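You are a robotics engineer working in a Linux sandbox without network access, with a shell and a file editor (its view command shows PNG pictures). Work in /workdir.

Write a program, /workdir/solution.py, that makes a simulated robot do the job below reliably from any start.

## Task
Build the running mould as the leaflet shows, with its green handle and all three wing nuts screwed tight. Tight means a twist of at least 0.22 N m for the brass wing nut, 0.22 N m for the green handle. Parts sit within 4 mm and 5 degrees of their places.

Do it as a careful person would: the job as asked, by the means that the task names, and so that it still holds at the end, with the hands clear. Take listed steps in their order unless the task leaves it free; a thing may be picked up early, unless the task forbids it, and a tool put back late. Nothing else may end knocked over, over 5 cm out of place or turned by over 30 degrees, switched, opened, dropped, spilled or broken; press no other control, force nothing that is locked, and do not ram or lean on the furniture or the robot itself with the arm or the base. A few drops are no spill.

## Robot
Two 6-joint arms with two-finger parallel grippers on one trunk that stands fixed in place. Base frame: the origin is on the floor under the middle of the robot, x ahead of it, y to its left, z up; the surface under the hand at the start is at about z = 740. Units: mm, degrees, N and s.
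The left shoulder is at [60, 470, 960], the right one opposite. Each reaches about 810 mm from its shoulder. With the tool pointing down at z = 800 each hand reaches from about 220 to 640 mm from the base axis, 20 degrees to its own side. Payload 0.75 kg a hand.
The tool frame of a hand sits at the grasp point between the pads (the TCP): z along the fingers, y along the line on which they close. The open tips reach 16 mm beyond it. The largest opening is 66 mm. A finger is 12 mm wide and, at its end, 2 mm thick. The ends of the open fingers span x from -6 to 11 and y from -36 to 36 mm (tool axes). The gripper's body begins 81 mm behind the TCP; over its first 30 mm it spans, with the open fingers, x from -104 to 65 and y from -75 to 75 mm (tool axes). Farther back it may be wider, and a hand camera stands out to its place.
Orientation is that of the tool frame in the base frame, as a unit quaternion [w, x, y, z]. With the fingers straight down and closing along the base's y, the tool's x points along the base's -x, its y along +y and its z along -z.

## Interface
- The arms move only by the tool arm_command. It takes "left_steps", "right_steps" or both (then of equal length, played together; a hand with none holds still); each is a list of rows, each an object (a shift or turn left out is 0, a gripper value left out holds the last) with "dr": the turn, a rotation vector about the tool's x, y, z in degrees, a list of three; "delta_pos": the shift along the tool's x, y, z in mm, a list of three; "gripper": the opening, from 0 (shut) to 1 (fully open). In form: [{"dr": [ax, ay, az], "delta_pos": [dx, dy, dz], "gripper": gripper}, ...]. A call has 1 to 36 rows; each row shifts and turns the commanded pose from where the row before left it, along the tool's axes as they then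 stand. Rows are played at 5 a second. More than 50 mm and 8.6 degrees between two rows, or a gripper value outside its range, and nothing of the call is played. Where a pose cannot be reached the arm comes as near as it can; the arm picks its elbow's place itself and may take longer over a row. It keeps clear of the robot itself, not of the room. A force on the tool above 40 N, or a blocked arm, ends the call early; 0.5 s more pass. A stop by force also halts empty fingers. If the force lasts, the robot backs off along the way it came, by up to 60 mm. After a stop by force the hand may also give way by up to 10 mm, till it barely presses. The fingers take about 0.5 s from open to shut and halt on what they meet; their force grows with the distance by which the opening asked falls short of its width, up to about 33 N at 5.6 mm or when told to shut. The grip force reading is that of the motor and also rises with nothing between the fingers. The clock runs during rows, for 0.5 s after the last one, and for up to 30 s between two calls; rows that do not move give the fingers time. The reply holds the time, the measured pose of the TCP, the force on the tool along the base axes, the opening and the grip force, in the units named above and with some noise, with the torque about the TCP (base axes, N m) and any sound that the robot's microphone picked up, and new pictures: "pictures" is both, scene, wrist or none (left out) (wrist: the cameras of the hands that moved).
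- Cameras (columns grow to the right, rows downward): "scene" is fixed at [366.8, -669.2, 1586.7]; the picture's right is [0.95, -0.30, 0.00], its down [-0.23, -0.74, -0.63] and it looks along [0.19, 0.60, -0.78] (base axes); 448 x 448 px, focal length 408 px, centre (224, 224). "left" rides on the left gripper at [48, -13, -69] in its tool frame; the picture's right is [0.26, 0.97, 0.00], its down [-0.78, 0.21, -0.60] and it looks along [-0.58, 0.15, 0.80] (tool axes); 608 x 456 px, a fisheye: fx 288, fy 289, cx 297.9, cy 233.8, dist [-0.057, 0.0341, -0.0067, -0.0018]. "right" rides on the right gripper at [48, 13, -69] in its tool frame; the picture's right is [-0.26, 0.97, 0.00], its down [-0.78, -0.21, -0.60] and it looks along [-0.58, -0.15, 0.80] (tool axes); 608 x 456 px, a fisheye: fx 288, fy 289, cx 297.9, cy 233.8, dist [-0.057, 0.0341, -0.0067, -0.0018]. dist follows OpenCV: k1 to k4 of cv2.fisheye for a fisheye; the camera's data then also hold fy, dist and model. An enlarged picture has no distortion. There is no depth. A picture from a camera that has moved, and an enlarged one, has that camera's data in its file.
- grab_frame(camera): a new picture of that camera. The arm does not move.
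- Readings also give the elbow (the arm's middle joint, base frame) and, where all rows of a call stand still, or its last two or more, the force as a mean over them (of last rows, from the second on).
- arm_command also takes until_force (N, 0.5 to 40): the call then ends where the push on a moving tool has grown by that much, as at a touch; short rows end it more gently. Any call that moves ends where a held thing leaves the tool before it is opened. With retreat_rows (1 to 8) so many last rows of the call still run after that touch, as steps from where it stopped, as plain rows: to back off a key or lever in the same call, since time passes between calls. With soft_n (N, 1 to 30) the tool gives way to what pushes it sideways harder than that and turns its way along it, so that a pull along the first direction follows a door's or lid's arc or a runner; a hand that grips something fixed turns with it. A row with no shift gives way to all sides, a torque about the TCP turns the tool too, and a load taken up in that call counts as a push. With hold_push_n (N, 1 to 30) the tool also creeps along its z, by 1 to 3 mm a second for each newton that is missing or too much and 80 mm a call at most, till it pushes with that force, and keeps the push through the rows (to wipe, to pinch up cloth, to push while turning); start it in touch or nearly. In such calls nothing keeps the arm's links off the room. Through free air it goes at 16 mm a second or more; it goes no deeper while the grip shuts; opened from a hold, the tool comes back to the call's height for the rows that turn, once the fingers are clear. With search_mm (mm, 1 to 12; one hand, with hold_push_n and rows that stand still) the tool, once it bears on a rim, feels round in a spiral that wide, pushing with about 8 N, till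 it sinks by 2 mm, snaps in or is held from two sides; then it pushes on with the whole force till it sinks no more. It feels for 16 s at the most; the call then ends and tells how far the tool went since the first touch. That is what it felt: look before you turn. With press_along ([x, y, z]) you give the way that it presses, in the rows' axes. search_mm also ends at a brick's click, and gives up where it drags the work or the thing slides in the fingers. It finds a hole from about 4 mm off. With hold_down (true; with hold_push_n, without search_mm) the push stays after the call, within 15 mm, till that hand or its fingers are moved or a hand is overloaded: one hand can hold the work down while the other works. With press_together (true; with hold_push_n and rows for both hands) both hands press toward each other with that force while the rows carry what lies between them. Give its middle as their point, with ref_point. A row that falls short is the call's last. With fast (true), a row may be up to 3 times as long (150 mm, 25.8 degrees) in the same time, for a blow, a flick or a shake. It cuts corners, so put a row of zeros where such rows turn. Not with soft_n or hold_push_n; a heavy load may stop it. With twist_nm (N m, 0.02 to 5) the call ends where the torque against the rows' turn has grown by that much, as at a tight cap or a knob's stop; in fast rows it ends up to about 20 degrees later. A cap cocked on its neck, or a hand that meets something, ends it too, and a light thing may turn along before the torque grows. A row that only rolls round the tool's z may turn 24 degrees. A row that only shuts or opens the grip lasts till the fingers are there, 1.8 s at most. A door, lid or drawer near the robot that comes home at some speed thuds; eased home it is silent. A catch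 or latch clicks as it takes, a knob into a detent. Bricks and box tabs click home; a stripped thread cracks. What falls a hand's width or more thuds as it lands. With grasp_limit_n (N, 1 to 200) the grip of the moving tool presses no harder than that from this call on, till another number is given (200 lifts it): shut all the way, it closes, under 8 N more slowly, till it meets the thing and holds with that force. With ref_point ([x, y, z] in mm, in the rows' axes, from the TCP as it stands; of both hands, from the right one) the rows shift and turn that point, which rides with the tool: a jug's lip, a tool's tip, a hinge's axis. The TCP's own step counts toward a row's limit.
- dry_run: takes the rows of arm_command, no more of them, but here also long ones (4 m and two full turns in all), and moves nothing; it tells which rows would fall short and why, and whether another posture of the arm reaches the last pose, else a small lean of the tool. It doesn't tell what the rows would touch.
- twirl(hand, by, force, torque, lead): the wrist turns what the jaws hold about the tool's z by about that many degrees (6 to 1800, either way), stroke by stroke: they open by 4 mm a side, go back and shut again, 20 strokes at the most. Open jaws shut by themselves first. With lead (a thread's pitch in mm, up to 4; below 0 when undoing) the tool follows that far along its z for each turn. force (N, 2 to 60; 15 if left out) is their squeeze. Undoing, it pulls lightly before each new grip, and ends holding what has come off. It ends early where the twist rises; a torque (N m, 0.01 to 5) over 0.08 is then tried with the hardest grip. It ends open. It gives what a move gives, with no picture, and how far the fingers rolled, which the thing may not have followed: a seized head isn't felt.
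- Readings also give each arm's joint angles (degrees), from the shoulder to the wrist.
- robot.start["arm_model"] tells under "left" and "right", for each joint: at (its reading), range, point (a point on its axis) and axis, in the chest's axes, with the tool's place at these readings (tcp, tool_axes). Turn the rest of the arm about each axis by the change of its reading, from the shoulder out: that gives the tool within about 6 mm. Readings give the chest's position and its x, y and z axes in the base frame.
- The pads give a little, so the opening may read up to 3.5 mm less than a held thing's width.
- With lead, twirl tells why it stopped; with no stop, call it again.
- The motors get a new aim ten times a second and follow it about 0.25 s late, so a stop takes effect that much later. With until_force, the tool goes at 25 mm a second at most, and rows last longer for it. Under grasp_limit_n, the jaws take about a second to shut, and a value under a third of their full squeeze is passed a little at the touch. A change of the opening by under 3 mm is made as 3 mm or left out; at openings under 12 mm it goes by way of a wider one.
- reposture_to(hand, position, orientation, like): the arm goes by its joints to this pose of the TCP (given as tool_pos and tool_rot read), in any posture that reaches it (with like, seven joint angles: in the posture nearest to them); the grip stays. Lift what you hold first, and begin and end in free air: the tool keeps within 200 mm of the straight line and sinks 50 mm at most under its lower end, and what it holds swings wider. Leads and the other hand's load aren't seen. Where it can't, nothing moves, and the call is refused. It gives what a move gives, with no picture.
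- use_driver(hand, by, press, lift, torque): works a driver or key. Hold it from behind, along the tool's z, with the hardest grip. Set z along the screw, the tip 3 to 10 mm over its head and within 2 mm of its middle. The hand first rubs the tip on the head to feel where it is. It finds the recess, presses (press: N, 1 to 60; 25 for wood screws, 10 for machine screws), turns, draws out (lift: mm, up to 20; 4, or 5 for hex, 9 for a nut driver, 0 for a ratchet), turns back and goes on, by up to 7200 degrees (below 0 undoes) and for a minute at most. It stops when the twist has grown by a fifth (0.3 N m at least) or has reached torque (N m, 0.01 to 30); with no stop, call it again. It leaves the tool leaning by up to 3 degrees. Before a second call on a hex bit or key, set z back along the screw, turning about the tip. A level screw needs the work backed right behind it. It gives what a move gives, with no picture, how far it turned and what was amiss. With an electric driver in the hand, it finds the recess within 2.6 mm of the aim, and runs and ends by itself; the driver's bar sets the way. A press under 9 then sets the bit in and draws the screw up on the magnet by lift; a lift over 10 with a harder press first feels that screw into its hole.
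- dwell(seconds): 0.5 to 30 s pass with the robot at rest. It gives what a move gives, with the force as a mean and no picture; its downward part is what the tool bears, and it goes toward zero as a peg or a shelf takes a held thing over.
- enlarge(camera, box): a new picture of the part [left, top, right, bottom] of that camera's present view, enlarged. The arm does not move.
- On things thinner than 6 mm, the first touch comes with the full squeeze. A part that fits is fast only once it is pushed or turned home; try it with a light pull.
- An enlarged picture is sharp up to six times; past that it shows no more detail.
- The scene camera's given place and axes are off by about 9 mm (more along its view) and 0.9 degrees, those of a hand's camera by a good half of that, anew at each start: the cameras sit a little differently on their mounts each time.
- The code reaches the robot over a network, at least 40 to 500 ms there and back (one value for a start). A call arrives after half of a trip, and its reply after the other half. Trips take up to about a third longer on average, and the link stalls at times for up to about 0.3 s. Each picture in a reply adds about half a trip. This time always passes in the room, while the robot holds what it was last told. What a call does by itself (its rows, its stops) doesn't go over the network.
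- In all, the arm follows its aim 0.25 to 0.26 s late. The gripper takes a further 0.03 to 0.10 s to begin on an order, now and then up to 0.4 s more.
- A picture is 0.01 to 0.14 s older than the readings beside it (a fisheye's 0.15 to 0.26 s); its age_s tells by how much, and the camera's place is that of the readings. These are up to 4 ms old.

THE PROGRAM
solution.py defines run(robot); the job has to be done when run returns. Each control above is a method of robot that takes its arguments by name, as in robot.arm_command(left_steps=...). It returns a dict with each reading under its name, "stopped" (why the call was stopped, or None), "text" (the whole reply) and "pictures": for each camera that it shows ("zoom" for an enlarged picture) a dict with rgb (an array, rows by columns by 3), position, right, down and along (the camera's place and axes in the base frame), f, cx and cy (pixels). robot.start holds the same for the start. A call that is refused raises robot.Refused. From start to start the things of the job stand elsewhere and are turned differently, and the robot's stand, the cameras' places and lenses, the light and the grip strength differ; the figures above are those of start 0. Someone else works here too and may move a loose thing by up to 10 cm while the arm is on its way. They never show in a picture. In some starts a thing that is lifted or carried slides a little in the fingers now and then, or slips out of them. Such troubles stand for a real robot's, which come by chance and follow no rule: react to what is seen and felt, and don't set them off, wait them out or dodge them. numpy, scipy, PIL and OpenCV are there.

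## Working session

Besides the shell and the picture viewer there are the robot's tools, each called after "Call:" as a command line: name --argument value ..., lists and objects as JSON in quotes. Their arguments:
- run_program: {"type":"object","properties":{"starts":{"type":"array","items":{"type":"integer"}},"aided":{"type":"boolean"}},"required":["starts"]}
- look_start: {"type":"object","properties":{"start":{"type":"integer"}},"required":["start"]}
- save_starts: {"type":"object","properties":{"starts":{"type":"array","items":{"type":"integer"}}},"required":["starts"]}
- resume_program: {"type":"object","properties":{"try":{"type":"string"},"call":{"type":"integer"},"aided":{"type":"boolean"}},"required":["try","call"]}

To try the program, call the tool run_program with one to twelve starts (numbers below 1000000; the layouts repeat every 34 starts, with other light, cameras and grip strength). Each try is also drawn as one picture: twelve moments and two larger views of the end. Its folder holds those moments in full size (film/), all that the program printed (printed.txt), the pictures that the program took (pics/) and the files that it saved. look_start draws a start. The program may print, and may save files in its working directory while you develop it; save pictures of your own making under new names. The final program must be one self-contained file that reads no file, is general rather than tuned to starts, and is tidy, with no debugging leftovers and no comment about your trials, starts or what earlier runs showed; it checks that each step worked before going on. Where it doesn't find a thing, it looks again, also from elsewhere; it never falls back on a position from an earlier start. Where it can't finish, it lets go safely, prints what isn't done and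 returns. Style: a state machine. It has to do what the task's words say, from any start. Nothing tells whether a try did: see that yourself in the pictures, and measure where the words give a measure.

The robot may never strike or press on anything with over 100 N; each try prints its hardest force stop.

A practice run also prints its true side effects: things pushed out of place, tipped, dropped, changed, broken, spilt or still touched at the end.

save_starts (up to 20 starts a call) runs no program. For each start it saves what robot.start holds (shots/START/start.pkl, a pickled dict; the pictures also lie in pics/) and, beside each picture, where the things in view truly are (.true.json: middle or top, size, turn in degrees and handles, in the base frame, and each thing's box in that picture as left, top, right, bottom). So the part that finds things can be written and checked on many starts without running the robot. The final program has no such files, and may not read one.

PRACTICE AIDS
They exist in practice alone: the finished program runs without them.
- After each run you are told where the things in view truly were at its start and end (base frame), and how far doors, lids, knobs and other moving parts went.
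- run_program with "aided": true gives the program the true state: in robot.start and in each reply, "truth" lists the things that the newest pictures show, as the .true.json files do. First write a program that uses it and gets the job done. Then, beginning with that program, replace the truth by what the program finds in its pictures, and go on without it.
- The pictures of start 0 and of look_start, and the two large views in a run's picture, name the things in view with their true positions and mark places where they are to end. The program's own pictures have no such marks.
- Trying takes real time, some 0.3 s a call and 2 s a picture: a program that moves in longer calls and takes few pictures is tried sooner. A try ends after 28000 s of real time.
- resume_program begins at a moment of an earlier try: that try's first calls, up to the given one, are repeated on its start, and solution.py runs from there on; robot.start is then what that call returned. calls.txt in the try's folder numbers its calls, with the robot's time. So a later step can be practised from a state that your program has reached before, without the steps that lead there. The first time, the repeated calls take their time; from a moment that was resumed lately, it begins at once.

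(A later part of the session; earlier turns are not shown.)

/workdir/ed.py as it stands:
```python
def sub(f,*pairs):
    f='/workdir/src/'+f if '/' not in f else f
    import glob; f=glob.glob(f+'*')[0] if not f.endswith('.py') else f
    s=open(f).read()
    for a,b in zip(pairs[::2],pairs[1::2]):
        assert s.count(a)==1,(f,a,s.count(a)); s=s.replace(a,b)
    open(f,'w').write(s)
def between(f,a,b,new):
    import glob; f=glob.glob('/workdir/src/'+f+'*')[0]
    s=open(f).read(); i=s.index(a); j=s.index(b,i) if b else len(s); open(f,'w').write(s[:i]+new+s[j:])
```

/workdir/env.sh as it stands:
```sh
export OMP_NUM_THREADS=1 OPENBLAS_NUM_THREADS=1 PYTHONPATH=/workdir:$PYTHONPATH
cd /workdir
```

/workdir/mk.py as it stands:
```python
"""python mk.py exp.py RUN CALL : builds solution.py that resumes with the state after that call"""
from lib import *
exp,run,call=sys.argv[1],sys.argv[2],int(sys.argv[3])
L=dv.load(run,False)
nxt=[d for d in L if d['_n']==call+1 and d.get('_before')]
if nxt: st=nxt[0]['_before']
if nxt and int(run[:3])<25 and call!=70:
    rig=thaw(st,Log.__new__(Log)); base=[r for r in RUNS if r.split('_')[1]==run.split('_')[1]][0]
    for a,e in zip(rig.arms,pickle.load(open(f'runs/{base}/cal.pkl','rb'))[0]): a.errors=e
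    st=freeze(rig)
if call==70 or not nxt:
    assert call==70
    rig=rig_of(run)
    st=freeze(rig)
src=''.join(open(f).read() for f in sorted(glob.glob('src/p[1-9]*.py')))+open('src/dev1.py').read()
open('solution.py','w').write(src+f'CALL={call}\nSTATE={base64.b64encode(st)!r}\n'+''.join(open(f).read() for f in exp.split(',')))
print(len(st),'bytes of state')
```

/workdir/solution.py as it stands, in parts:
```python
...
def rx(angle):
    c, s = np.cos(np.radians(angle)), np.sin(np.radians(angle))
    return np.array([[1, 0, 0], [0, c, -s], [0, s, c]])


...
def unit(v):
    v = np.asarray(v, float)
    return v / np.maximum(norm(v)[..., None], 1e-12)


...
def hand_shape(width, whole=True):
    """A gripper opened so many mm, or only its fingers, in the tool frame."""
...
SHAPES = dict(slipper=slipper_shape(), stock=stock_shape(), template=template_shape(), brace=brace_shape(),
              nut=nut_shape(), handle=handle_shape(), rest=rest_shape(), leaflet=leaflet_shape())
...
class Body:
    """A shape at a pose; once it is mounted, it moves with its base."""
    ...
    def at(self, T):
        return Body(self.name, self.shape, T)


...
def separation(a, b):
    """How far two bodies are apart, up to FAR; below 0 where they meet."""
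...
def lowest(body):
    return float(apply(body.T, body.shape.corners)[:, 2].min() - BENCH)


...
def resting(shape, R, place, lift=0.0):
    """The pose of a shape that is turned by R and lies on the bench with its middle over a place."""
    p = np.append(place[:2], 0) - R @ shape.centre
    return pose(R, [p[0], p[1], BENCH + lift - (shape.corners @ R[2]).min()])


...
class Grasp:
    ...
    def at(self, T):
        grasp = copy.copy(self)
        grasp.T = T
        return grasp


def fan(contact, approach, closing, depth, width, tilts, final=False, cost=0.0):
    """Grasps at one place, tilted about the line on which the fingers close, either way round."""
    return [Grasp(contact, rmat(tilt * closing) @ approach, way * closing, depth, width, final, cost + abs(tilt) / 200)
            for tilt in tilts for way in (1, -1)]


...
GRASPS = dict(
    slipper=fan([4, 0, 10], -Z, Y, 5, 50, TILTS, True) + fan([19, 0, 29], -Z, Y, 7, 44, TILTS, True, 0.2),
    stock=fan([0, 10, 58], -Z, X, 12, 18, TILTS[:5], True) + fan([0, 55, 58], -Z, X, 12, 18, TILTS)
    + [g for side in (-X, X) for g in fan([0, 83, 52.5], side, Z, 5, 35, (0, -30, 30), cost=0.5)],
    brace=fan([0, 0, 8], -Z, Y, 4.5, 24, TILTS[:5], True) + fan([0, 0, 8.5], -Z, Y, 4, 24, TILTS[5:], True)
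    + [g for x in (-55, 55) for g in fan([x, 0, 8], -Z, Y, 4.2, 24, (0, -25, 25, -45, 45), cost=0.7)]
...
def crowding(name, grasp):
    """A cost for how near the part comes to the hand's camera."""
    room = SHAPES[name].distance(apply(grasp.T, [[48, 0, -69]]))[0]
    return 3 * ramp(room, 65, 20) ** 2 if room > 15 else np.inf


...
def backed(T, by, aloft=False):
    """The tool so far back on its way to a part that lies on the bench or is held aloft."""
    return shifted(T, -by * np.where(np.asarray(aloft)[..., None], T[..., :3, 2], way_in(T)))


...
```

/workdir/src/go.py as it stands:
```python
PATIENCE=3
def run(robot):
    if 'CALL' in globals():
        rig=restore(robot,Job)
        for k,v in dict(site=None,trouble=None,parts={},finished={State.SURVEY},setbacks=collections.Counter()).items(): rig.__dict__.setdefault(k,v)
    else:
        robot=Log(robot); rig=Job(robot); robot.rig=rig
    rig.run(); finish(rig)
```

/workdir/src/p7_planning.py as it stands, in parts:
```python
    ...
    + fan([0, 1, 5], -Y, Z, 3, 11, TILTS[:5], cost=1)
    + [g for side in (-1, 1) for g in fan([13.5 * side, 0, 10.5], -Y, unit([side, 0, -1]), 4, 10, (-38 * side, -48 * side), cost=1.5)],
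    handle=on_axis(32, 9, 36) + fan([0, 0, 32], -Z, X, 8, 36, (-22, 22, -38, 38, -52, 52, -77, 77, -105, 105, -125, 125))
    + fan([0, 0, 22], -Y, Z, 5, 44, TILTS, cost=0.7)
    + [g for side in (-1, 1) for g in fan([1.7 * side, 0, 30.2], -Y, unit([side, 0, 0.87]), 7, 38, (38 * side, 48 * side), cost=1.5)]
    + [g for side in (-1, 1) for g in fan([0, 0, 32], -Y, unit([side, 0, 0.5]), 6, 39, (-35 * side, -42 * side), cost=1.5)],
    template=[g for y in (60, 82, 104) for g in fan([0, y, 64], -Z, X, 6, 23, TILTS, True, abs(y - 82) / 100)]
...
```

```bash
. /workdir/env.sh; cd /workdir; python - <<'E'
from ed import *
sub('p7',"(-38 * side, -48 * side), cost=1.5)],","(38 * side, 48 * side), cost=1.5)],",
"""    + [g for side in (-1, 1) for g in fan([1.7 * side, 0, 30.2], -Y, unit([side, 0, 0.87]), 7, 38, (38 * side, 48 * side), cost=1.5)]
""","","6, 39, (-35 * side, -42 * side), cost=1.5)],","6, 39, (-35 * side, -42 * side, 42 * side, 55 * side), cost=1.5)],")
E
python - <<'E'
from lib import *
for name,R,k in (('nut',rx(90),8),('handle',rx(77),16)):
    b=Body(name,SHAPES[name],resting(SHAPES[name],R,np.array([400,0.])))
    for g in GRASPS[name][-k:]:
        T=b.T@g.T; h=Body('',hand_shape(round(g.opening)),T)
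        w=[w for w in range(60,0,-1) if separation(Body('',hand_shape(w),T),b)<0]
        print(name,T[:3,2],round(lowest(h),1),round(min(separation(h.at(backed(T,k)),b) for k in (0,10,20)),1),round(crowding(name,g),1),w[:1])
E
python mk.py src/go.py 038_start3 384; cp solution.py tmp/sol3.py
```

```text
nut [ 0.44  0.44 -0.79] 1.6 5.1 0.0 [11]
nut [ 0.44  0.44 -0.79] 1.6 5.1 0.0 [11]
nut [ 0.53  0.53 -0.67] 1.4 4.9 0.0 [11]
nut [ 0.53  0.53 -0.67] -8.9 4.9 0.0 [11]
nut [-0.44  0.44 -0.79] 1.6 4.5 0.0 [11]
nut [-0.44  0.44 -0.79] 1.6 4.7 0.0 [11]
nut [-0.53  0.53 -0.67] -8.9 4.9 0.0 [11]
nut [-0.53  0.53 -0.67] 1.4 4.9 0.0 [11]
handle [ 0.26 -0.68 -0.68] 1.4 6.1 0.0 [39]
handle [ 0.26 -0.68 -0.68] 7.8 6.4 0.8 [38]
handle [ 0.3  -0.75 -0.59] -17.8 5.3 0.0 [42]
handle [ 0.3  -0.75 -0.59] 7.9 5.6 0.6 [40]
handle [-0.3   0.42 -0.86] 7.9 7.7 0.0 [37]
handle [-0.3   0.42 -0.86] 7.9 7.6 0.0 [37]
handle [-0.37  0.58 -0.72] 7.8 7.3 0.0 [37]
handle [-0.37  0.58 -0.72] 7.8 7.3 0.0 [37]
handle [-0.26 -0.68 -0.68] 7.8 6.4 0.8 [38]
handle [-0.26 -0.68 -0.68] 1.4 6.1 0.0 [39]
handle [-0.3  -0.75 -0.59] 7.9 5.6 0.6 [40]
handle [-0.3  -0.75 -0.59] -17.8 5.3 0.0 [42]
handle [ 0.3   0.42 -0.86] 7.9 7.6 0.0 [37]
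handle [ 0.3   0.42 -0.86] 7.9 7.7 0.0 [37]
handle [ 0.37  0.58 -0.72] 7.8 7.3 0.0 [37]
handle [ 0.37  0.58 -0.72] 7.8 7.3 0.0 [37]
5955 bytes of state
```

```bash
. /workdir/env.sh; cd /workdir; (timeout 3000 python tsim.py "True" > tmp/s_all 2>&1 &) ; sleep 1; echo started
```

```text
started
```

Call:
resume_program --try "038_start3" --call 384 --aided true

```text
start 3: the program ran to its end; ended at 2272 s after 1126 calls; force stops 0; side effects: none; picture: runs/039_start3/film.png
truly, at the start (base frame, mm): mould slipper middle [386.0, 17.0, 791.0], turned 76.0 degrees; mould stock middle [596.0, 116.0, 791.0], turned -118.0 degrees; zinc template middle [625.0, 407.0, 748.0], turned 168.0 degrees; red brace middle [616.0, -127.0, 746.0], turned 118.0 degrees; red brace middle [588.0, -460.0, 746.0], turned 127.0 degrees; green handle middle [434.0, -368.0, 757.0], turned 63.0 degrees; brass wing nut middle [442.0, -301.0, 748.0], turned -173.0 degrees; brass wing nut middle [363.0, -382.0, 748.0], turned -8.0 degrees; brass wing nut middle [461.0, -242.0, 748.0], turned -119.0 degrees; template rest middle [581.0, 295.0, 781.0], turned -104.0 degrees
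truly, at the end (base frame, mm): mould slipper middle [346.0, -82.0, 791.0], turned 170.0 degrees; mould stock middle [336.0, -147.0, 791.0], turned 171.0 degrees; zinc template middle [335.0, -159.0, 777.0], turned 171.0 degrees; red brace middle [390.0, -161.0, 818.0], turned -138.0 degrees; red brace middle [540.0, -324.0, 746.0], turned -90.0 degrees; green handle middle [345.0, -90.0, 834.0], turned 13.0 degrees; brass wing nut middle [378.0, -522.0, 749.0], turned -90.0 degrees; brass wing nut middle [363.0, -382.0, 748.0], turned -8.0 degrees; brass wing nut middle [499.0, -563.0, 747.0], turned 149.0 degrees
HANDLE: the fingertips have missed what they were to press on
LOW_BRACE: the left arm was stopped: out of reach
HIGH_BRACE: the brace does not go home
HIGH_BRACE: the brace does not go over its studs
HIGH_BRACE: the brace does not go over its studs
Not done: high brace, low nut, high nut, stock nut
```

```bash
. /workdir/env.sh; cd /workdir; cut -c1-190 runs/039_start3/trace.txt | head -230; cat tmp/s_all
```

```text
[384] == HANDLE
[384] handle rG(347,-84|t1)
[387] inspect handle 0.78 [-0.84 -0.12  2.05 -0.5   1.    0.03] 34.10 [0. 0. 0.]
[387] track 0.73 496 [ 0.51 -0.41 -0.05  0.01] stock yaw -0.37
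[390] inspect handle 0.78 [-0.01 -0.02  0.01  0.01 -0.02  0.1 ] 34.10 [0. 0. 0.]
[390] track 0.75 506 [-0.1   0.36 -0.11  0.04] stock yaw -0.37
[393] feed [ 0.7 -1.3  3.9] tip -127.1
[396] feed [-0.7  1.5  1.6] tip -126.7
[399] feed [-0.7 -0.7 -1.7] tip -126.7
[402] feed [-0.7 -0.7 -1.7] tip -126.7
[405] feed [-0.7 -0.6 -1.7] tip -126.8
[409] inspect handle 0.80 [-0.13 -0.05 -0.17  0.08 -0.3   0.14] 34.10 [0. 0. 0.]
[409] track 0.78 597 [ 0.96 -0.41  0.04 -0.32] stock yaw -0.09
[409] thread -1.69 -2.72 158.00 34.10
[412] inspect handle 0.79 [ 0.29 -0.05 -0.07  0.15  0.46 -0.15] 34.10 [0. 0. 0.]
[412] track 0.77 591 [-2.   -3.04  1.2  -0.06] stock yaw 0.91
[412] pull -2.67 1.09 1.20 [-0.82  0.1 ]
[415] inspect handle 0.79 [-0.02  0.02  0.01 -0.01  0.   -0.14] 34.10 [0. 0. 0.]
[415] track 0.77 593 [0.87 1.2  0.03 0.07] stock yaw 0.52
[419] track 0.77 577 [-0.66  0.12 -0.24  0.02] stock yaw 0.52
[419] sight handle 0.80 height -3.05 yaw -94.06 [ 0.48 -0.19 -0.1   2.22]
[423] stroke 3.85 -158.81 317.91 False -0.07 34.30
[427] track 0.75 572 [-1.09  0.63 -0.17 -1.55] stock yaw 0.52
[427] sight handle 0.75 height -4.03 yaw -52.06 [ 0.44 -0.31  0.04 -0.1 ]
[431] stroke 2.87 -154.21 313.84 False -0.06 34.30
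[435] track 0.76 576 [-1.1   0.33 -0.19 -0.89] stock yaw 0.52
[435] sight handle 0.74 height -5.23 yaw -4.20 [ 0.39 -0.28 -0.08  1.7 ]
[440] stroke 1.67 -156.07 315.45 False -0.10 34.30
[444] track 0.38 612 [ 0.44  0.2  -0.07 -4.57] stock yaw 0.52
[444] sight handle 0.77 height -6.28 yaw 40.48 [-0.18  0.18 -0.1   0.13]
[448] stroke 0.62 -151.20 278.44 True 0.19 34.10
[460] pressing [ 1.35  0.97 -6.28] 57.08
[460] Setback screw_on:2444>tighten:2283>hold_down:2263>press:1829 : the fingertips have missed what they were to press on
[460] == RECOVER
[533] doubt slipper 0.04 0.59 [  8.26   4.91   0.11   0.07   0.15 -81.43]
[533] == HANDLE
[538] track 0.80 447 [-0.37 -0.79  0.07 -0.02] stock yaw 0.52
[538] sight handle 0.83 height -7.07 yaw 121.69 [ 0.09  0.17  0.05 -0.35]
[541] track 0.80 406 [0.21 0.02 0.05 0.08] stock yaw 0.52
[541] sight handle 0.74 height -6.84 yaw 120.47 [ 0.28  0.03  0.25 -1.23]
[544] stroke 0.06 -149.78 2.48 True 0.20 34.30
[556] pressing [-3.93 -0.86 -0.11] 39.80
[558] track 0.80 561 [ 0.37 -0.7   0.25 -0.74] stock yaw 0.52
[558] sight handle 0.83 height -6.79 yaw 117.53 [ 0.04 -0.23 -0.14 -0.46]
[561] track 0.78 588 [-0.06 -0.15  0.16 -0.03] stock yaw 0.52
[561] sight handle 0.81 height -6.88 yaw 116.88 [-0.19 -0.32  0.   -0.65]
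[566] twist True 8.73 0.24 34.30
[569] track 0.79 631 [ 0.08  0.03  0.39 -0.33] stock yaw 0.52
[569] sight handle 0.82 height -6.66 yaw 117.42 [ 0.06 -0.29 -0.    0.54]
[573] == LOW_BRACE
[573] brace rS(555,-265|t0) rG(388,-158|t0)
[575] Stopped put_on:2435>bring:1951>pick:1853>reach:1791>park:1787>go:990>follow:916>play:895 : the left arm was stopped: out of reach
[575] == RECOVER
[647] == LOW_BRACE
[647] brace rS(555,-265|t0) rG(388,-159|t0)
[651] confirm brace 0.92 [ 0.53  0.12  0.   -0.03  0.01 -0.08]
[654] confirm brace 0.89 [ 0.06  0.03 -0.01 -0.05  0.04 -0.04]
[660] inspect brace 0.92 [-1.87  0.2   0.66  1.1   0.11 -0.02] 22.80 [0. 0. 0.]
[660] brace rG(388,-159|t1)
[663] inspect brace 0.92 [ 0.14  0.19 -0.47 -0.05  0.22  0.1 ] 22.80 [0. 0. 0.]
[663] track 0.84 409 [-0.25  0.32  0.08  0.14] stock yaw 1.52
[666] inspect brace 0.91 [ 0.    0.01 -0.04  0.02  0.   -0.  ] 22.80 [0. 0. 0.]
[666] track 0.83 427 [-0.05  0.31  0.16 -0.07] stock yaw 1.67
[669] feed [ 0.4 -0.4 36.8] tip -179.6
[672] feed [-0.9  0.1 35.2] tip -179.6
[675] feed [-0.7  0.1 33.5] tip -179.6
[678] feed [ 0.6  0.3 32.1] tip -179.6
[681] feed [ 0.2 -0.2 31.2] tip -179.4
[684] feed [ 0.8  0.2 28.4] tip -179.4
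[687] feed [ 1.1 -0.1 26. ] tip -179.4
[690] feed [ 0.9  0.9 24.3] [ 0.9  0.7 25.2] tip -179.4
[693] feed [ 1.1  0.2 23.4] [ 1.1  0.3 24.7] tip -179.4
[696] feed [ 0.8 -0.4 22.5] [ 0.8 -0.  23.4] tip -179.4
[699] feed [ 0.9  0.6 21.3] [ 0.9  0.5 22.3] tip -179.4
[702] feed [ 0.7 -0.2 20.8] [ 0.7  0.2 21.1] tip -179.4
[705] feed [ 0.6  0.5 18.7] [ 0.6  0.7 18.9] tip -179.4
[708] feed [ 0.5 -0.2 16.9] [ 0.5  0.  16.7] tip -179.4
[711] feed [ 0.6  0.4 14.5] [ 0.6  0.5 15.1] tip -179.4
[714] feed [ 0.6  0.1 13.3] [ 0.6 -0.2 13.7] tip -179.4
[717] feed [ 0.6  0.2 10.5] [ 0.6  0.8 10.9] tip -179.4
[720] feed [0.4 0.2 7.3] [ 0.4 -0.2  7.9] tip -179.4
[723] feed [ 0.7 -0.4  4.2] [0.7 0.5 4.7] tip -179.5
[726] feed [ 0.7 -0.2  1.4] [ 0.7 -0.6  2. ] tip -179.5
[729] feed [ 0.2 -0.4  1. ] [ 0.2 -0.5  0.7] tip -179.3
[732] feed [ 0.5 -0.4  0.7] [ 0.5 -0.4  0.5] tip -179.0
[735] feed [ 0.6 -0.5  0.9] [ 0.6 -0.5  0.5] tip -178.9
[739] track 0.84 654 [-0.09 -0.39  0.27  0.  ] stock yaw 1.60
[739] == HIGH_BRACE
[739] brace rS(590,-457|t0) rG(280,-140|t0)
[743] confirm brace 0.89 [ 0.85 -0.13 -0.01 -0.04  0.01  0.12]
[746] confirm brace 0.75 [ 0.12  0.02 -0.02 -0.02  0.03  0.08]
[752] inspect brace 0.89 [-0.95 -0.22  1.51  1.39 -0.91 -0.26] 22.80 [0. 0. 0.]
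[752] brace rG(280,-140|t2)
[756] inspect brace 0.86 [ 0.57  0.   -0.08  0.12 -0.26 -0.1 ] 22.80 [0. 0. 0.]
[756] track 0.80 431 [-0.14 -0.66 -0.04  0.12] stock yaw 1.60
[759] inspect brace 0.82 [ 0.28  0.01 -0.06  0.08 -0.13 -0.03] 22.80 [0. 0. 0.]
[759] track 0.84 468 [ 0.09  0.06 -0.05 -0.06] stock yaw 1.60
[762] feed [-0.5 -0.8 25.5] [-0.5 -0.2 25.9] tip 178.6
[765] feed [ 0.3  0.3 23.4] [ 0.3  0.4 23.9] tip 178.6
[768] feed [-0.  -0.5 21.4] [-0.  -0.4 21.2] tip 178.6
[771] feed [-0.5  0.4 19.9] [-0.5  0.6 19.7] tip 178.6
[774] feed [ 1.  -1.  17.3] [ 1.  -0.9 17.3] tip 178.7
[777] feed [ 0.1  0.7 15.9] [ 0.1  0.9 15.4] tip 178.7
[780] feed [ 1.  -0.6 15.5] [ 1.  -0.2 15.1] tip 179.0
[783] feed [ 1.1 -0.7 15.1] [ 1.1  0.1 12.2] tip -180.0
[786] feed [ 1.2 -1.2 15.7] [ 1.1 -0.7 10.4] tip -178.3
[789] feed [ 1.2 -1.  15.7] [ 1.2 -0.8 13.3] tip -177.3
[789] Setback put_on:2436>lower:2099 : the brace does not go home
[789] == RECOVER
[793] inspect brace 0.85 [-0.17 -0.08  0.28  0.05 -0.01 -0.06] 22.80 [0. 0. 0.]
[802] confirm brace 0.90 [ 0.03  0.67 -0.01  0.02 -0.02 -0.3 ]
[871] == HIGH_BRACE
[871] brace rS(540,-240|t0) rG(280,-141|t0)
[875] confirm brace 0.89 [-0.01  0.57 -0.01 -0.02 -0.03 -0.  ]
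[878] confirm brace 0.87 [ 0.51  0.44 -0.   -0.03 -0.03 -0.06]
[886] inspect brace 0.93 [-0.37  0.47 -0.34  0.74  0.36  0.1 ] 22.80 [0. 0. 0.]
[886] brace rG(280,-141|t1)
[889] inspect brace 0.88 [-1.   -0.18  0.43  0.38  0.19  0.  ] 22.80 [0. 0. 0.]
[889] track 0.79 477 [ 0.83 -0.39  0.11  0.1 ] stock yaw 1.60
[893] inspect brace 0.87 [-0.09  0.02 -0.03 -0.03  0.05  0.01] 22.80 [0. 0. 0.]
[893] track 0.75 460 [-0.02  0.17  0.2   0.02] stock yaw 1.60
[896] feed [ 0.8 -0.3 24.8] [ 0.8 -0.8 24.8] tip -179.2
[899] feed [ 1.1 -0.3 21.8] [ 1.1 -0.8 21. ] tip -179.2
[902] feed [-0.2  0.1 19.1] [-0.2  0.3 18.9] tip -179.3
[905] feed [ 0.2  0.3 18. ] [ 0.2  0.3 18. ] tip -179.3
[908] feed [-0.4  0.9 18. ] [-0.4  0.9 15.8] tip 179.9
[911] feed [-0.3  0.5 17.9] [-0.2 -0.5 12.8] tip 178.5
[914] inspect brace 0.84 [-0.01  0.02 -0.05 -0.03  0.03  0.01] 22.80 [0. 0. 0.]
[914] track 0.76 493 [-0.21  0.12  0.18  0.01] stock yaw 1.60
[917] feed [-1.1 -1.  19.9] [-1.1 -0.8 20.2] tip 178.5
[920] feed [ 0.4  0.1 18. ] [ 0.4 -0.5 17.7] tip 178.6
[923] feed [ 0.3  0.3 17.8] [ 0.3 -0.2 16.6] tip 178.1
[926] feed [-0.4  0.7 17.9] [-0.4  0.6 14.2] tip 176.9
[929] inspect brace 0.84 [ 0.59 -0.48  1.34  0.4  -1.09 -0.3 ] 22.80 [0. 0. 0.]
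[929] track 0.75 508 [ 0.09 -0.09  0.2  -0.01] stock yaw 1.60
[932] feed [-0.9  2.2 20.3] [-0.9  1.6 19.6] tip 175.8
[935] feed [-1.2  0.3 18.4] [-1.2 -0.3 19. ] tip 175.9
[938] feed [-0.8  0.9 18.3] [-0.8  0.4 18. ] tip 175.7
[941] feed [-0.4 -0.1 18.4] [-0.3 -0.6 15.1] tip 174.6
[944] inspect brace 0.85 [-0.14  0.01 -0.08  0.07  0.1   0.01] 22.80 [0. 0. 0.]
[944] track 0.75 503 [-0.07  0.04  0.09  0.12] stock yaw 1.60
[947] feed [ 0.   0.3 19.6] [ 0.   0.7 19.2] tip 174.7
[950] feed [ 0.  -0.4 18.2] [ 0.   0.1 18.1] tip 174.7
[953] feed [-0.1  0.2 18.2] [-0.1  0.2 17. ] tip 174.2
[956] feed [-0.8  0.9 18.2] [-0.8  1.  16.8] tip 173.7
[959] inspect brace 0.85 [-0.07  0.03 -0.09 -0.09  0.07  0.  ] 22.80 [0. 0. 0.]
[959] track 0.75 505 [-0.19  0.06  0.14  0.07] stock yaw 1.60
[962] feed [-0.1 -0.3 19.6] [-0.1 -0.6 19.6] tip 173.8
[965] feed [-0.3 -0.2 18.1] [-0.3 -0.9 18.2] tip 173.8
[968] feed [ 0.5 -0.1 18.1] [ 0.5 -0.1 14.4] tip 172.8
[971] feed [-0.2  0.3 18.1] [-0.1  0.6 12.9] tip 171.3
[974] inspect brace 0.85 [ 0.17  0.03 -0.12  0.    0.02 -0.  ] 22.80 [0. 0. 0.]
[974] track 0.73 506 [-0.18 -0.12  0.06  0.08] stock yaw 1.60
[977] feed [-0.3 -0.1 18.8] [-0.3  0.4 18.9] tip 171.4
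[980] feed [ 0.5  0.5 18.3] [ 0.5 -0.6 16.4] tip 170.9
[983] feed [-0.8  1.3 18.1] [-0.8  1.  16. ] tip 170.1
[986] inspect brace 0.85 [ 0.08  0.01 -0.06 -0.02 -0.01 -0.01] 22.80 [0. 0. 0.]
[986] track 0.71 511 [ 0.03 -0.1   0.18 -0.01] stock yaw 1.60
[989] feed [ 1.   0.4 19.7] [ 1.   0.4 19.7] tip 170.0
[992] feed [ 0.5  0.1 18.2] [ 0.5  0.3 18.4] tip 169.9
[995] feed [ 0.1  0.8 17.9] [ 0.1  0.1 16.7] tip 169.4
[998] feed [-0.1  1.2 17.9] [-0.1 -0.1 14.1] tip 168.2
[1001] inspect brace 0.86 [-0.33 -0.05  0.03  0.07  0.01 -0.01] 22.80 [0. 0. 0.]
[1001] track 0.72 497 [0.03 0.09 0.07 0.  ] stock yaw 1.60
[1004] feed [ 0.7 -1.3 19.2] [ 0.7 -1.  19.4] tip 168.3
[1007] feed [ 0.3  0.1 18.1] [ 0.3  0.3 17.6] tip 168.2
[1010] feed [ 0.1  0.3 18. ] [ 0.1  0.2 17.1] tip 168.0
[1013] feed [ 0.4  0.6 17.8] [ 0.4 -0.  17.3] tip 167.8
[1016] inspect brace 0.87 [ 0.01  0.01 -0.03 -0.02  0.03 -0.  ] 22.80 [0. 0. 0.]
[1016] track 0.72 492 [ 0.12 -0.1   0.09 -0.04] stock yaw 1.60
[1019] feed [ 0.6  0.3 19.6] [ 0.6  0.7 19. ] tip 167.7
[1022] feed [ 0.2  1.1 18.1] [ 0.2  0.8 17. ] tip 167.5
[1025] feed [ 0.3  1.6 17.8] [ 0.3  1.1 16.9] tip 167.3
[1028] feed [-0.3  1.8 18.2] [-0.3  1.1 16.8] tip 166.9
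[1031] inspect brace 0.86 [ 0.06 -0.04  0.05  0.17 -0.06 -0.  ] 22.80 [0. 0. 0.]
[1031] track 0.73 491 [ 0.17 -0.16  0.1  -0.07] stock yaw 1.60
[1034] feed [-0.  -0.4 19.8] [-0.  -0.4 19.9] tip 166.8
[1037] feed [-0.7  0.3 17.7] [-0.7  0.2 18.3] tip 166.8
[1040] feed [-0.4  0.4 16.8] [-0.4  0.3 17.1] tip 166.9
[1043] feed [-0.6  0.4 16.4] [-0.6  0.3 16.8] tip 166.9
[1046] feed [-0.6  0.4 16.2] [-0.6  0.4 16.7] tip 166.9
[1049] inspect brace 0.85 [-0.13 -0.03  0.03  0.12  0.    0.02] 22.80 [0. 0. 0.]
[1049] track 0.72 498 [-0.42 -0.18  0.08  0.04] stock yaw 1.60
[1052] feed [ 1.  -0.1 19.6] [ 1.  -0.6 19.7] tip 166.9
[1055] feed [ 0.7  1.2 18.1] [ 0.7  0.9 18.2] tip 166.9
[1058] feed [ 0.6  0.1 18.3] [ 0.6 -0.1 14.7] tip 165.7
[1061] feed [ 0.7  0.3 18.1] [ 0.8 -0.5 11.6] tip 163.8
[1064] inspect brace 0.86 [ 0.23 -0.03  0.05  0.07 -0.09  0.01] 22.80 [0. 0. 0.]
[1064] track 0.72 495 [ 0.03 -0.03  0.12  0.06] stock yaw 1.60
[1067] feed [ 0.2  0.4 20.7] [ 0.2  0.2 21.1] tip 163.7
[1070] feed [ 0.8  0.3 18.9] [ 0.8  0.3 18.5] tip 163.7
[1073] feed [ 0.3  1.4 17.6] [ 0.3  0.8 17.1] tip 163.6
[1076] feed [ 0.1  1.5 17.6] [ 0.1  0.6 16.9] tip 163.3
[1079] feed [ 0.3  1.6 17.5] [ 0.3  0.6 16.8] tip 163.0
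[1082] inspect brace 0.86 [ 0.04  0.   -0.02  0.05 -0.01  0.  ] 22.80 [0. 0. 0.]
[1082] track 0.74 488 [-0.14  0.09  0.03 -0.04] stock yaw 1.60
[1085] feed [ 0.  -1.3 18.8] [ 0.  -2.1 18.2] tip 162.9
[1088] feed [-0.7  0.8 18.2] [-0.7  0.6 17.6] tip 162.7
[1091] feed [-1.   1.  18.3] [-1.   0.7 17.5] tip 162.3
[1094] inspect brace 0.86 [ 0.   -0.02  0.05  0.01 -0.03 -0.01] 22.80 [0. 0. 0.]
[1094] track 0.72 477 [ 0.22  0.05  0.17 -0.07] stock yaw 1.60
[1097] feed [-0.5  1.3 20.9] [-0.5  0.9 20.7] tip 162.2
[1100] feed [-0.5  1.1 19. ] [-0.5  0.2 19.4] tip 162.3
[1103] feed [ 0.2  1.  18.1] [ 0.2  1.3 18. ] tip 162.3
[1106] feed [-0.1  1.  18.1] [-0.1  0.4 17. ] tip 161.8
[1109] feed [-0.2  0.6 18. ] [-0.2  0.7 14.2] tip 160.7
[1112] inspect brace 0.88 [-0.27 -0.03  0.05  0.03 -0.02 -0.  ] 22.80 [0. 0. 0.]
[1112] track 0.75 463 [ 0.46 -0.25  0.16 -0.06] stock yaw 1.60
[1115] feed [ 0.8 -0.1 19.1] [ 0.8 -0.2 19. ] tip 160.6
[1118] feed [ 0.2  0.1 17. ] [ 0.2 -0.7 17.4] tip 160.6
[1121] feed [ 0.1  0.4 16.4] [ 0.1 -0.2 17.3] tip 160.8
[1124] feed [-0.7  0.4 13.8] [-0.7  1.  17.2] tip 161.6
[1127] inspect brace 0.86 [-0.05  0.01 -0.03 -0.03  0.07 -0.02] 22.80 [0. 0. 0.]
[1127] track 0.76 485 [-0.05 -0.03  0.08 -0.1 ] stock yaw 1.60
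[1130] feed [ 1.2  0.2 18.1] [ 1.2 -0.3 17.3] tip 161.6
[1133] feed [ 0.8  0.9 18.3] [ 0.8  0.5 16.7] tip 161.3
[1136] feed [ 0.9  1.3 18. ] [ 0.9  0.8 16.9] tip 160.8
[1139] inspect brace 0.87 [-0.01 -0.01  0.05 -0.01 -0.03 -0.02] 22.80 [0. 0. 0.]
[1139] track 0.74 475 [ 0.37  0.09  0.11 -0.  ] stock yaw 1.60
[1139] Setback put_on:2436>lower:2097 : the brace does not go over its studs
[1139] == RECOVER
[1144] inspect brace 0.94 [ 0.81  0.42 -0.96 -0.2   0.45  0.12] 22.80 [0. 0. 0.]
[1150] confirm brace 0.89 [ 0.36  0.13 -0.01  0.01  0.01  0.22]
[1220] == HIGH_BRACE
[1220] brace rS(541,-320|t0) rG(281,-140|t0)
[1224] confirm brace 0.89 [-0.15  0.4  -0.01  0.02 -0.03 -0.01]
[1227] confirm brace 0.90 [-0.05  0.03 -0.01 -0.02 -0.05 -0.06]
[1233] inspect brace 0.93 [-0.65  0.36 -0.01  1.01  0.11 -0.08] 22.80 [0. 0. 0.]
[1233] brace rG(281,-140|t1)
[1237] inspect brace 0.89 [-0.82 -0.06  0.12  0.12  0.35  0.07] 22.80 [0. 0. 0.]
0 50s [340. -80.] -100  nu~5 sl6 ha~5 | st4l te5l ha2r[0.2] br2r br2r nu2l[0.1] nu8ddddr[0.1] nu9ddddr[0.4]
1 30s [300. 120.] -80  sl4 br~5 nu~8 nu~7 | st2l te2l ha8ddddl[0.2] br2l br3r nu7ddl[0.1] nu5ddr[0.2] nu10ddddl[0.1]
2 33s [380.  60.] -160  sl3 SLIDE-br(inf>0.1,50) nu~8 | st2l te6Hr ha7ddl[1.2] br3r br2r nu10ddddl[0.6] nu5ddr[0.2] nu8ddddr[0.3]
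3 28s [340. -80.] -100  sl4 SLIDE-br(inf>0.0,160) nu~10 nu~7 | st5l te5Hr ha5ddr[0.2] br2r br2r nu6ddl[0.1] nu2r[0.1] nu5ddr[0.4]
4 43s [ 340. -120.] -100  br~5 nu~9 sl4 nu~5 nu~5 SLIDE-nu(inf>0.5,160) | st6ddr te8Hr ha5ddr[0.2] br4r br2r nu2r[0.9] nu2r[0.1] nu5ddr[0.1]
5 57s [420. -40.] 90  br~5 sl5 nu~12 nu~5 | st5l te6Hr ha5ddr[0.5] br2r br2r nu5ddr[0.1] nu5ddl[0.2] nu5ddr[0.5]
6 33s [340. -60.] -100  nu~10 sl6 SLIDE-br(inf>0.0,80) | st5l te5Hr ha5ddr[0.2] br3r br2r nu5ddl[0.1] nu5ddr[0.1] nu9ddddr[1.1]
7 85s [360. -60.] -110  sl3 SLIDE-te(inf>0.0,50) SLIDE-br(inf>0.0,120) nu~9 nu~11 | st3l te5Hr ha5ddr[0.2] br3r br2r nu6ddl[0.1] nu2r[0.1] nu5ddr[1.2]
8 32s [400.  40.] 90  sl3 ha~10 br~7 nu~8 ha~5 nu~8 | st2l te6Hr ha2l[0.2] br2r br2r nu7ddddr[0.1] nu5ddl[0.2] nu10ddddr[0.4]
9 54s [380.  80.] -80  sl4 | st2l te9Hr ha10ddddl[0.2] br10Hl br4r nu11Hl[0.1] nu5ddr[0.5] nu14Hl[3.3]
10 56s [420.  80.] 40  st~5 br~5 sl6 SLIDE-nu(inf>0.6,120) | st2l te2l ha8ddddl[0.6] br2r br2l nu5ddr[0.3] nu10ddddl[0.2] nu9ddddl[0.1]
11 26s [340.  40.] -60  sl4 nu~9 nu~14 nu~6 | st2l te5Hr ha6ddl[0.2] br2l br3r nu2l[0.1] nu5ddr[0.1] nu5ddl[0.1]
12 31s [300.  80.] -80  sl4 ha~6 nu~8 nu~10 nu~6 | st2l te2l ha2l[0.2] br8ddl br2r nu2l[0.1] nu9ddddr[0.1] nu10ddddl[0.1]
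13 91s [300.  60.] -80  sl3 SLIDE-te(inf>0.0,50) | st2l te8ddHr ha7ddr[0.2] br8Hl br2r nu11Hl[0.1] nu5ddr[0.1] nu10ddddl[0.1]
14 94s [320.   0.] 140  ha~8 SLIDE-br(inf>0.1,50) br~5 sl3 SLIDE-te(inf>0.1,50) | st2l te5Hr ha2r[0.2] br2r br2r nu8ddddr[0.1] nu6ddl[0.1] nu5ddr[0.1]
15 80s [300.  80.] -80  br~5 sl4 SLIDE-te(inf>0.1,50) ha~6 nu~10 nu~13 nu~9 | st2l te6Hr ha2l[0.2] br2l br3r nu5ddl[0.1] nu7ddr[0.1] nu8ddl[0.1]
16 79s [340. -80.] -100  ha~5 sl5 br~7 nu~10 SLIDE-nu(inf>1.2,50) nu~12 | st6l te8Hr ha2r[0.2] br2r br2r nu10ddddl[0.1] nu5ddr[0.1] nu5ddr[0.5]
17 34s [340. 100.] 180  sl3 ha~8 SLIDE-br(inf>0.1,50) | st2l te6Hr ha5ddl[1.3] br2r br2r nu11ddddl[0.1] nu11Hl[0.1] nu7ddddr[0.1]
18 23s [340. -80.] -100  br~5 sl5 nu~8 nu~7 | st5l te6Hr ha5ddr[0.2] br2r br2r nu4r[0.1] nu5ddr[0.1] nu5ddr[0.5]
19 48s [380.  60.] -160  br~5 sl3 ha~10 nu~10 nu~6 ha~6 nu~10 | st2l te7Hr ha2l[1.2] br3r br2r nu6ddl[0.7] nu2r[0.2] nu8ddddr[0.3]
20 31s [300.  60.] -80  sl4 SLIDE-te(inf>0.0,50) | st2l te5Hr ha9ddr[0.2] br9Hl br2r nu11ddddl[0.1] nu5ddr[0.1] nu11Hl[0.1]
21 81s [280. -40.] -100  br~5 SLIDE-sl(inf>0.6,80) sl3 | st3l te6Hr ha5ddr[0.2] br2r br2r nu9ddr[0.1] nu10ddddr[0.1] nu5ddr[0.2]
22 23s [320. -60.] -100  sl3 br~6 | st6ddl te3l ha7ddddr[0.2] br3r br2r nu8ddl[0.1] nu5ddr[0.1] nu9ddddr[0.5]
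23 26s [320. -60.] -100  sl4 br~9 nu~11 nu~8 nu~9 | st3l te6Hr ha5ddr[0.2] br2r br2r nu8ddl[0.1] nu5ddr[0.1] nu5ddr[0.4]
24 31s [320.   0.] 40  br~6 sl4 nu~10 nu~7 | st3l te6Hr ha5ddr[0.2] br2r br2l nu6ddr[0.1] nu8ddl[0.1] nu4l[0.1]
25 29s [360. -40.] -30  sl5 | st3l te2l ha9ddddr[1.3] br2r br2r nu9ddddr[0.2] nu5ddr[0.2] nu13Hl[0.3]
26 31s [300. -60.] -100  sl3 SLIDE-br(inf>0.1,50) nu~10 | st3l te4l ha5ddr[0.2] br2r br2r nu7ddr[0.1] nu5ddr[0.1] nu11ddddr[0.1]
27 35s [300.  60.] -80  br~5 sl6 | st2l te5Hl ha8ddr[0.2] br2l br2r nu10ddddl[0.1] nu5ddr[0.1] nu11Hl[0.1]
28 78s [320. -60.] -110  br~5 sl3 nu~8 | st3l SLIDE-te(inf>0.0,160) te5Hr ha8ddr[0.2] br2r br2r nu11Hl[0.1] nu2r[0.1] nu5ddr[0.1]
29 37s [340. -80.] -100  nu~9 nu~9 sl5 nu~10 | st5l te5Hr ha8ddr[0.2] br2r br2r nu5ddl[0.1] nu5ddr[0.1] nu5ddr[0.4]
30 26s [420.  40.] 100  br~6 sl3 ha~10 nu~9 nu~8 | st2l te6Hr ha6ddl[0.5] br2r br3r nu8ddddr[0.3] nu5ddl[0.1] nu5ddr[0.4]
31 24s [340.  80.] -80  br~5 br~6 sl4 ha~11 nu~9 ha~6 nu~6 nu~10 | st2l te6Hr ha2l[0.3] br2l br3r nu2l[0.1] nu5ddr[0.1] nu9ddddl[0.4]
32 40s [340. -80.] -100  br~6 sl3 nu~10 | st5l te5Hr ha5ddr[0.2] br2r br2r nu7ddl[0.1] nu7ddddr[0.1] nu5ddr[0.5]
33 32s [340.  80.] -80  sl6 ha~9 ha~6 nu~9 | st2l te6Hr ha2l[0.2] br8Hl br3r nu6ddl[0.1] nu8ddddr[0.1] nu10ddddl[0.3]
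```

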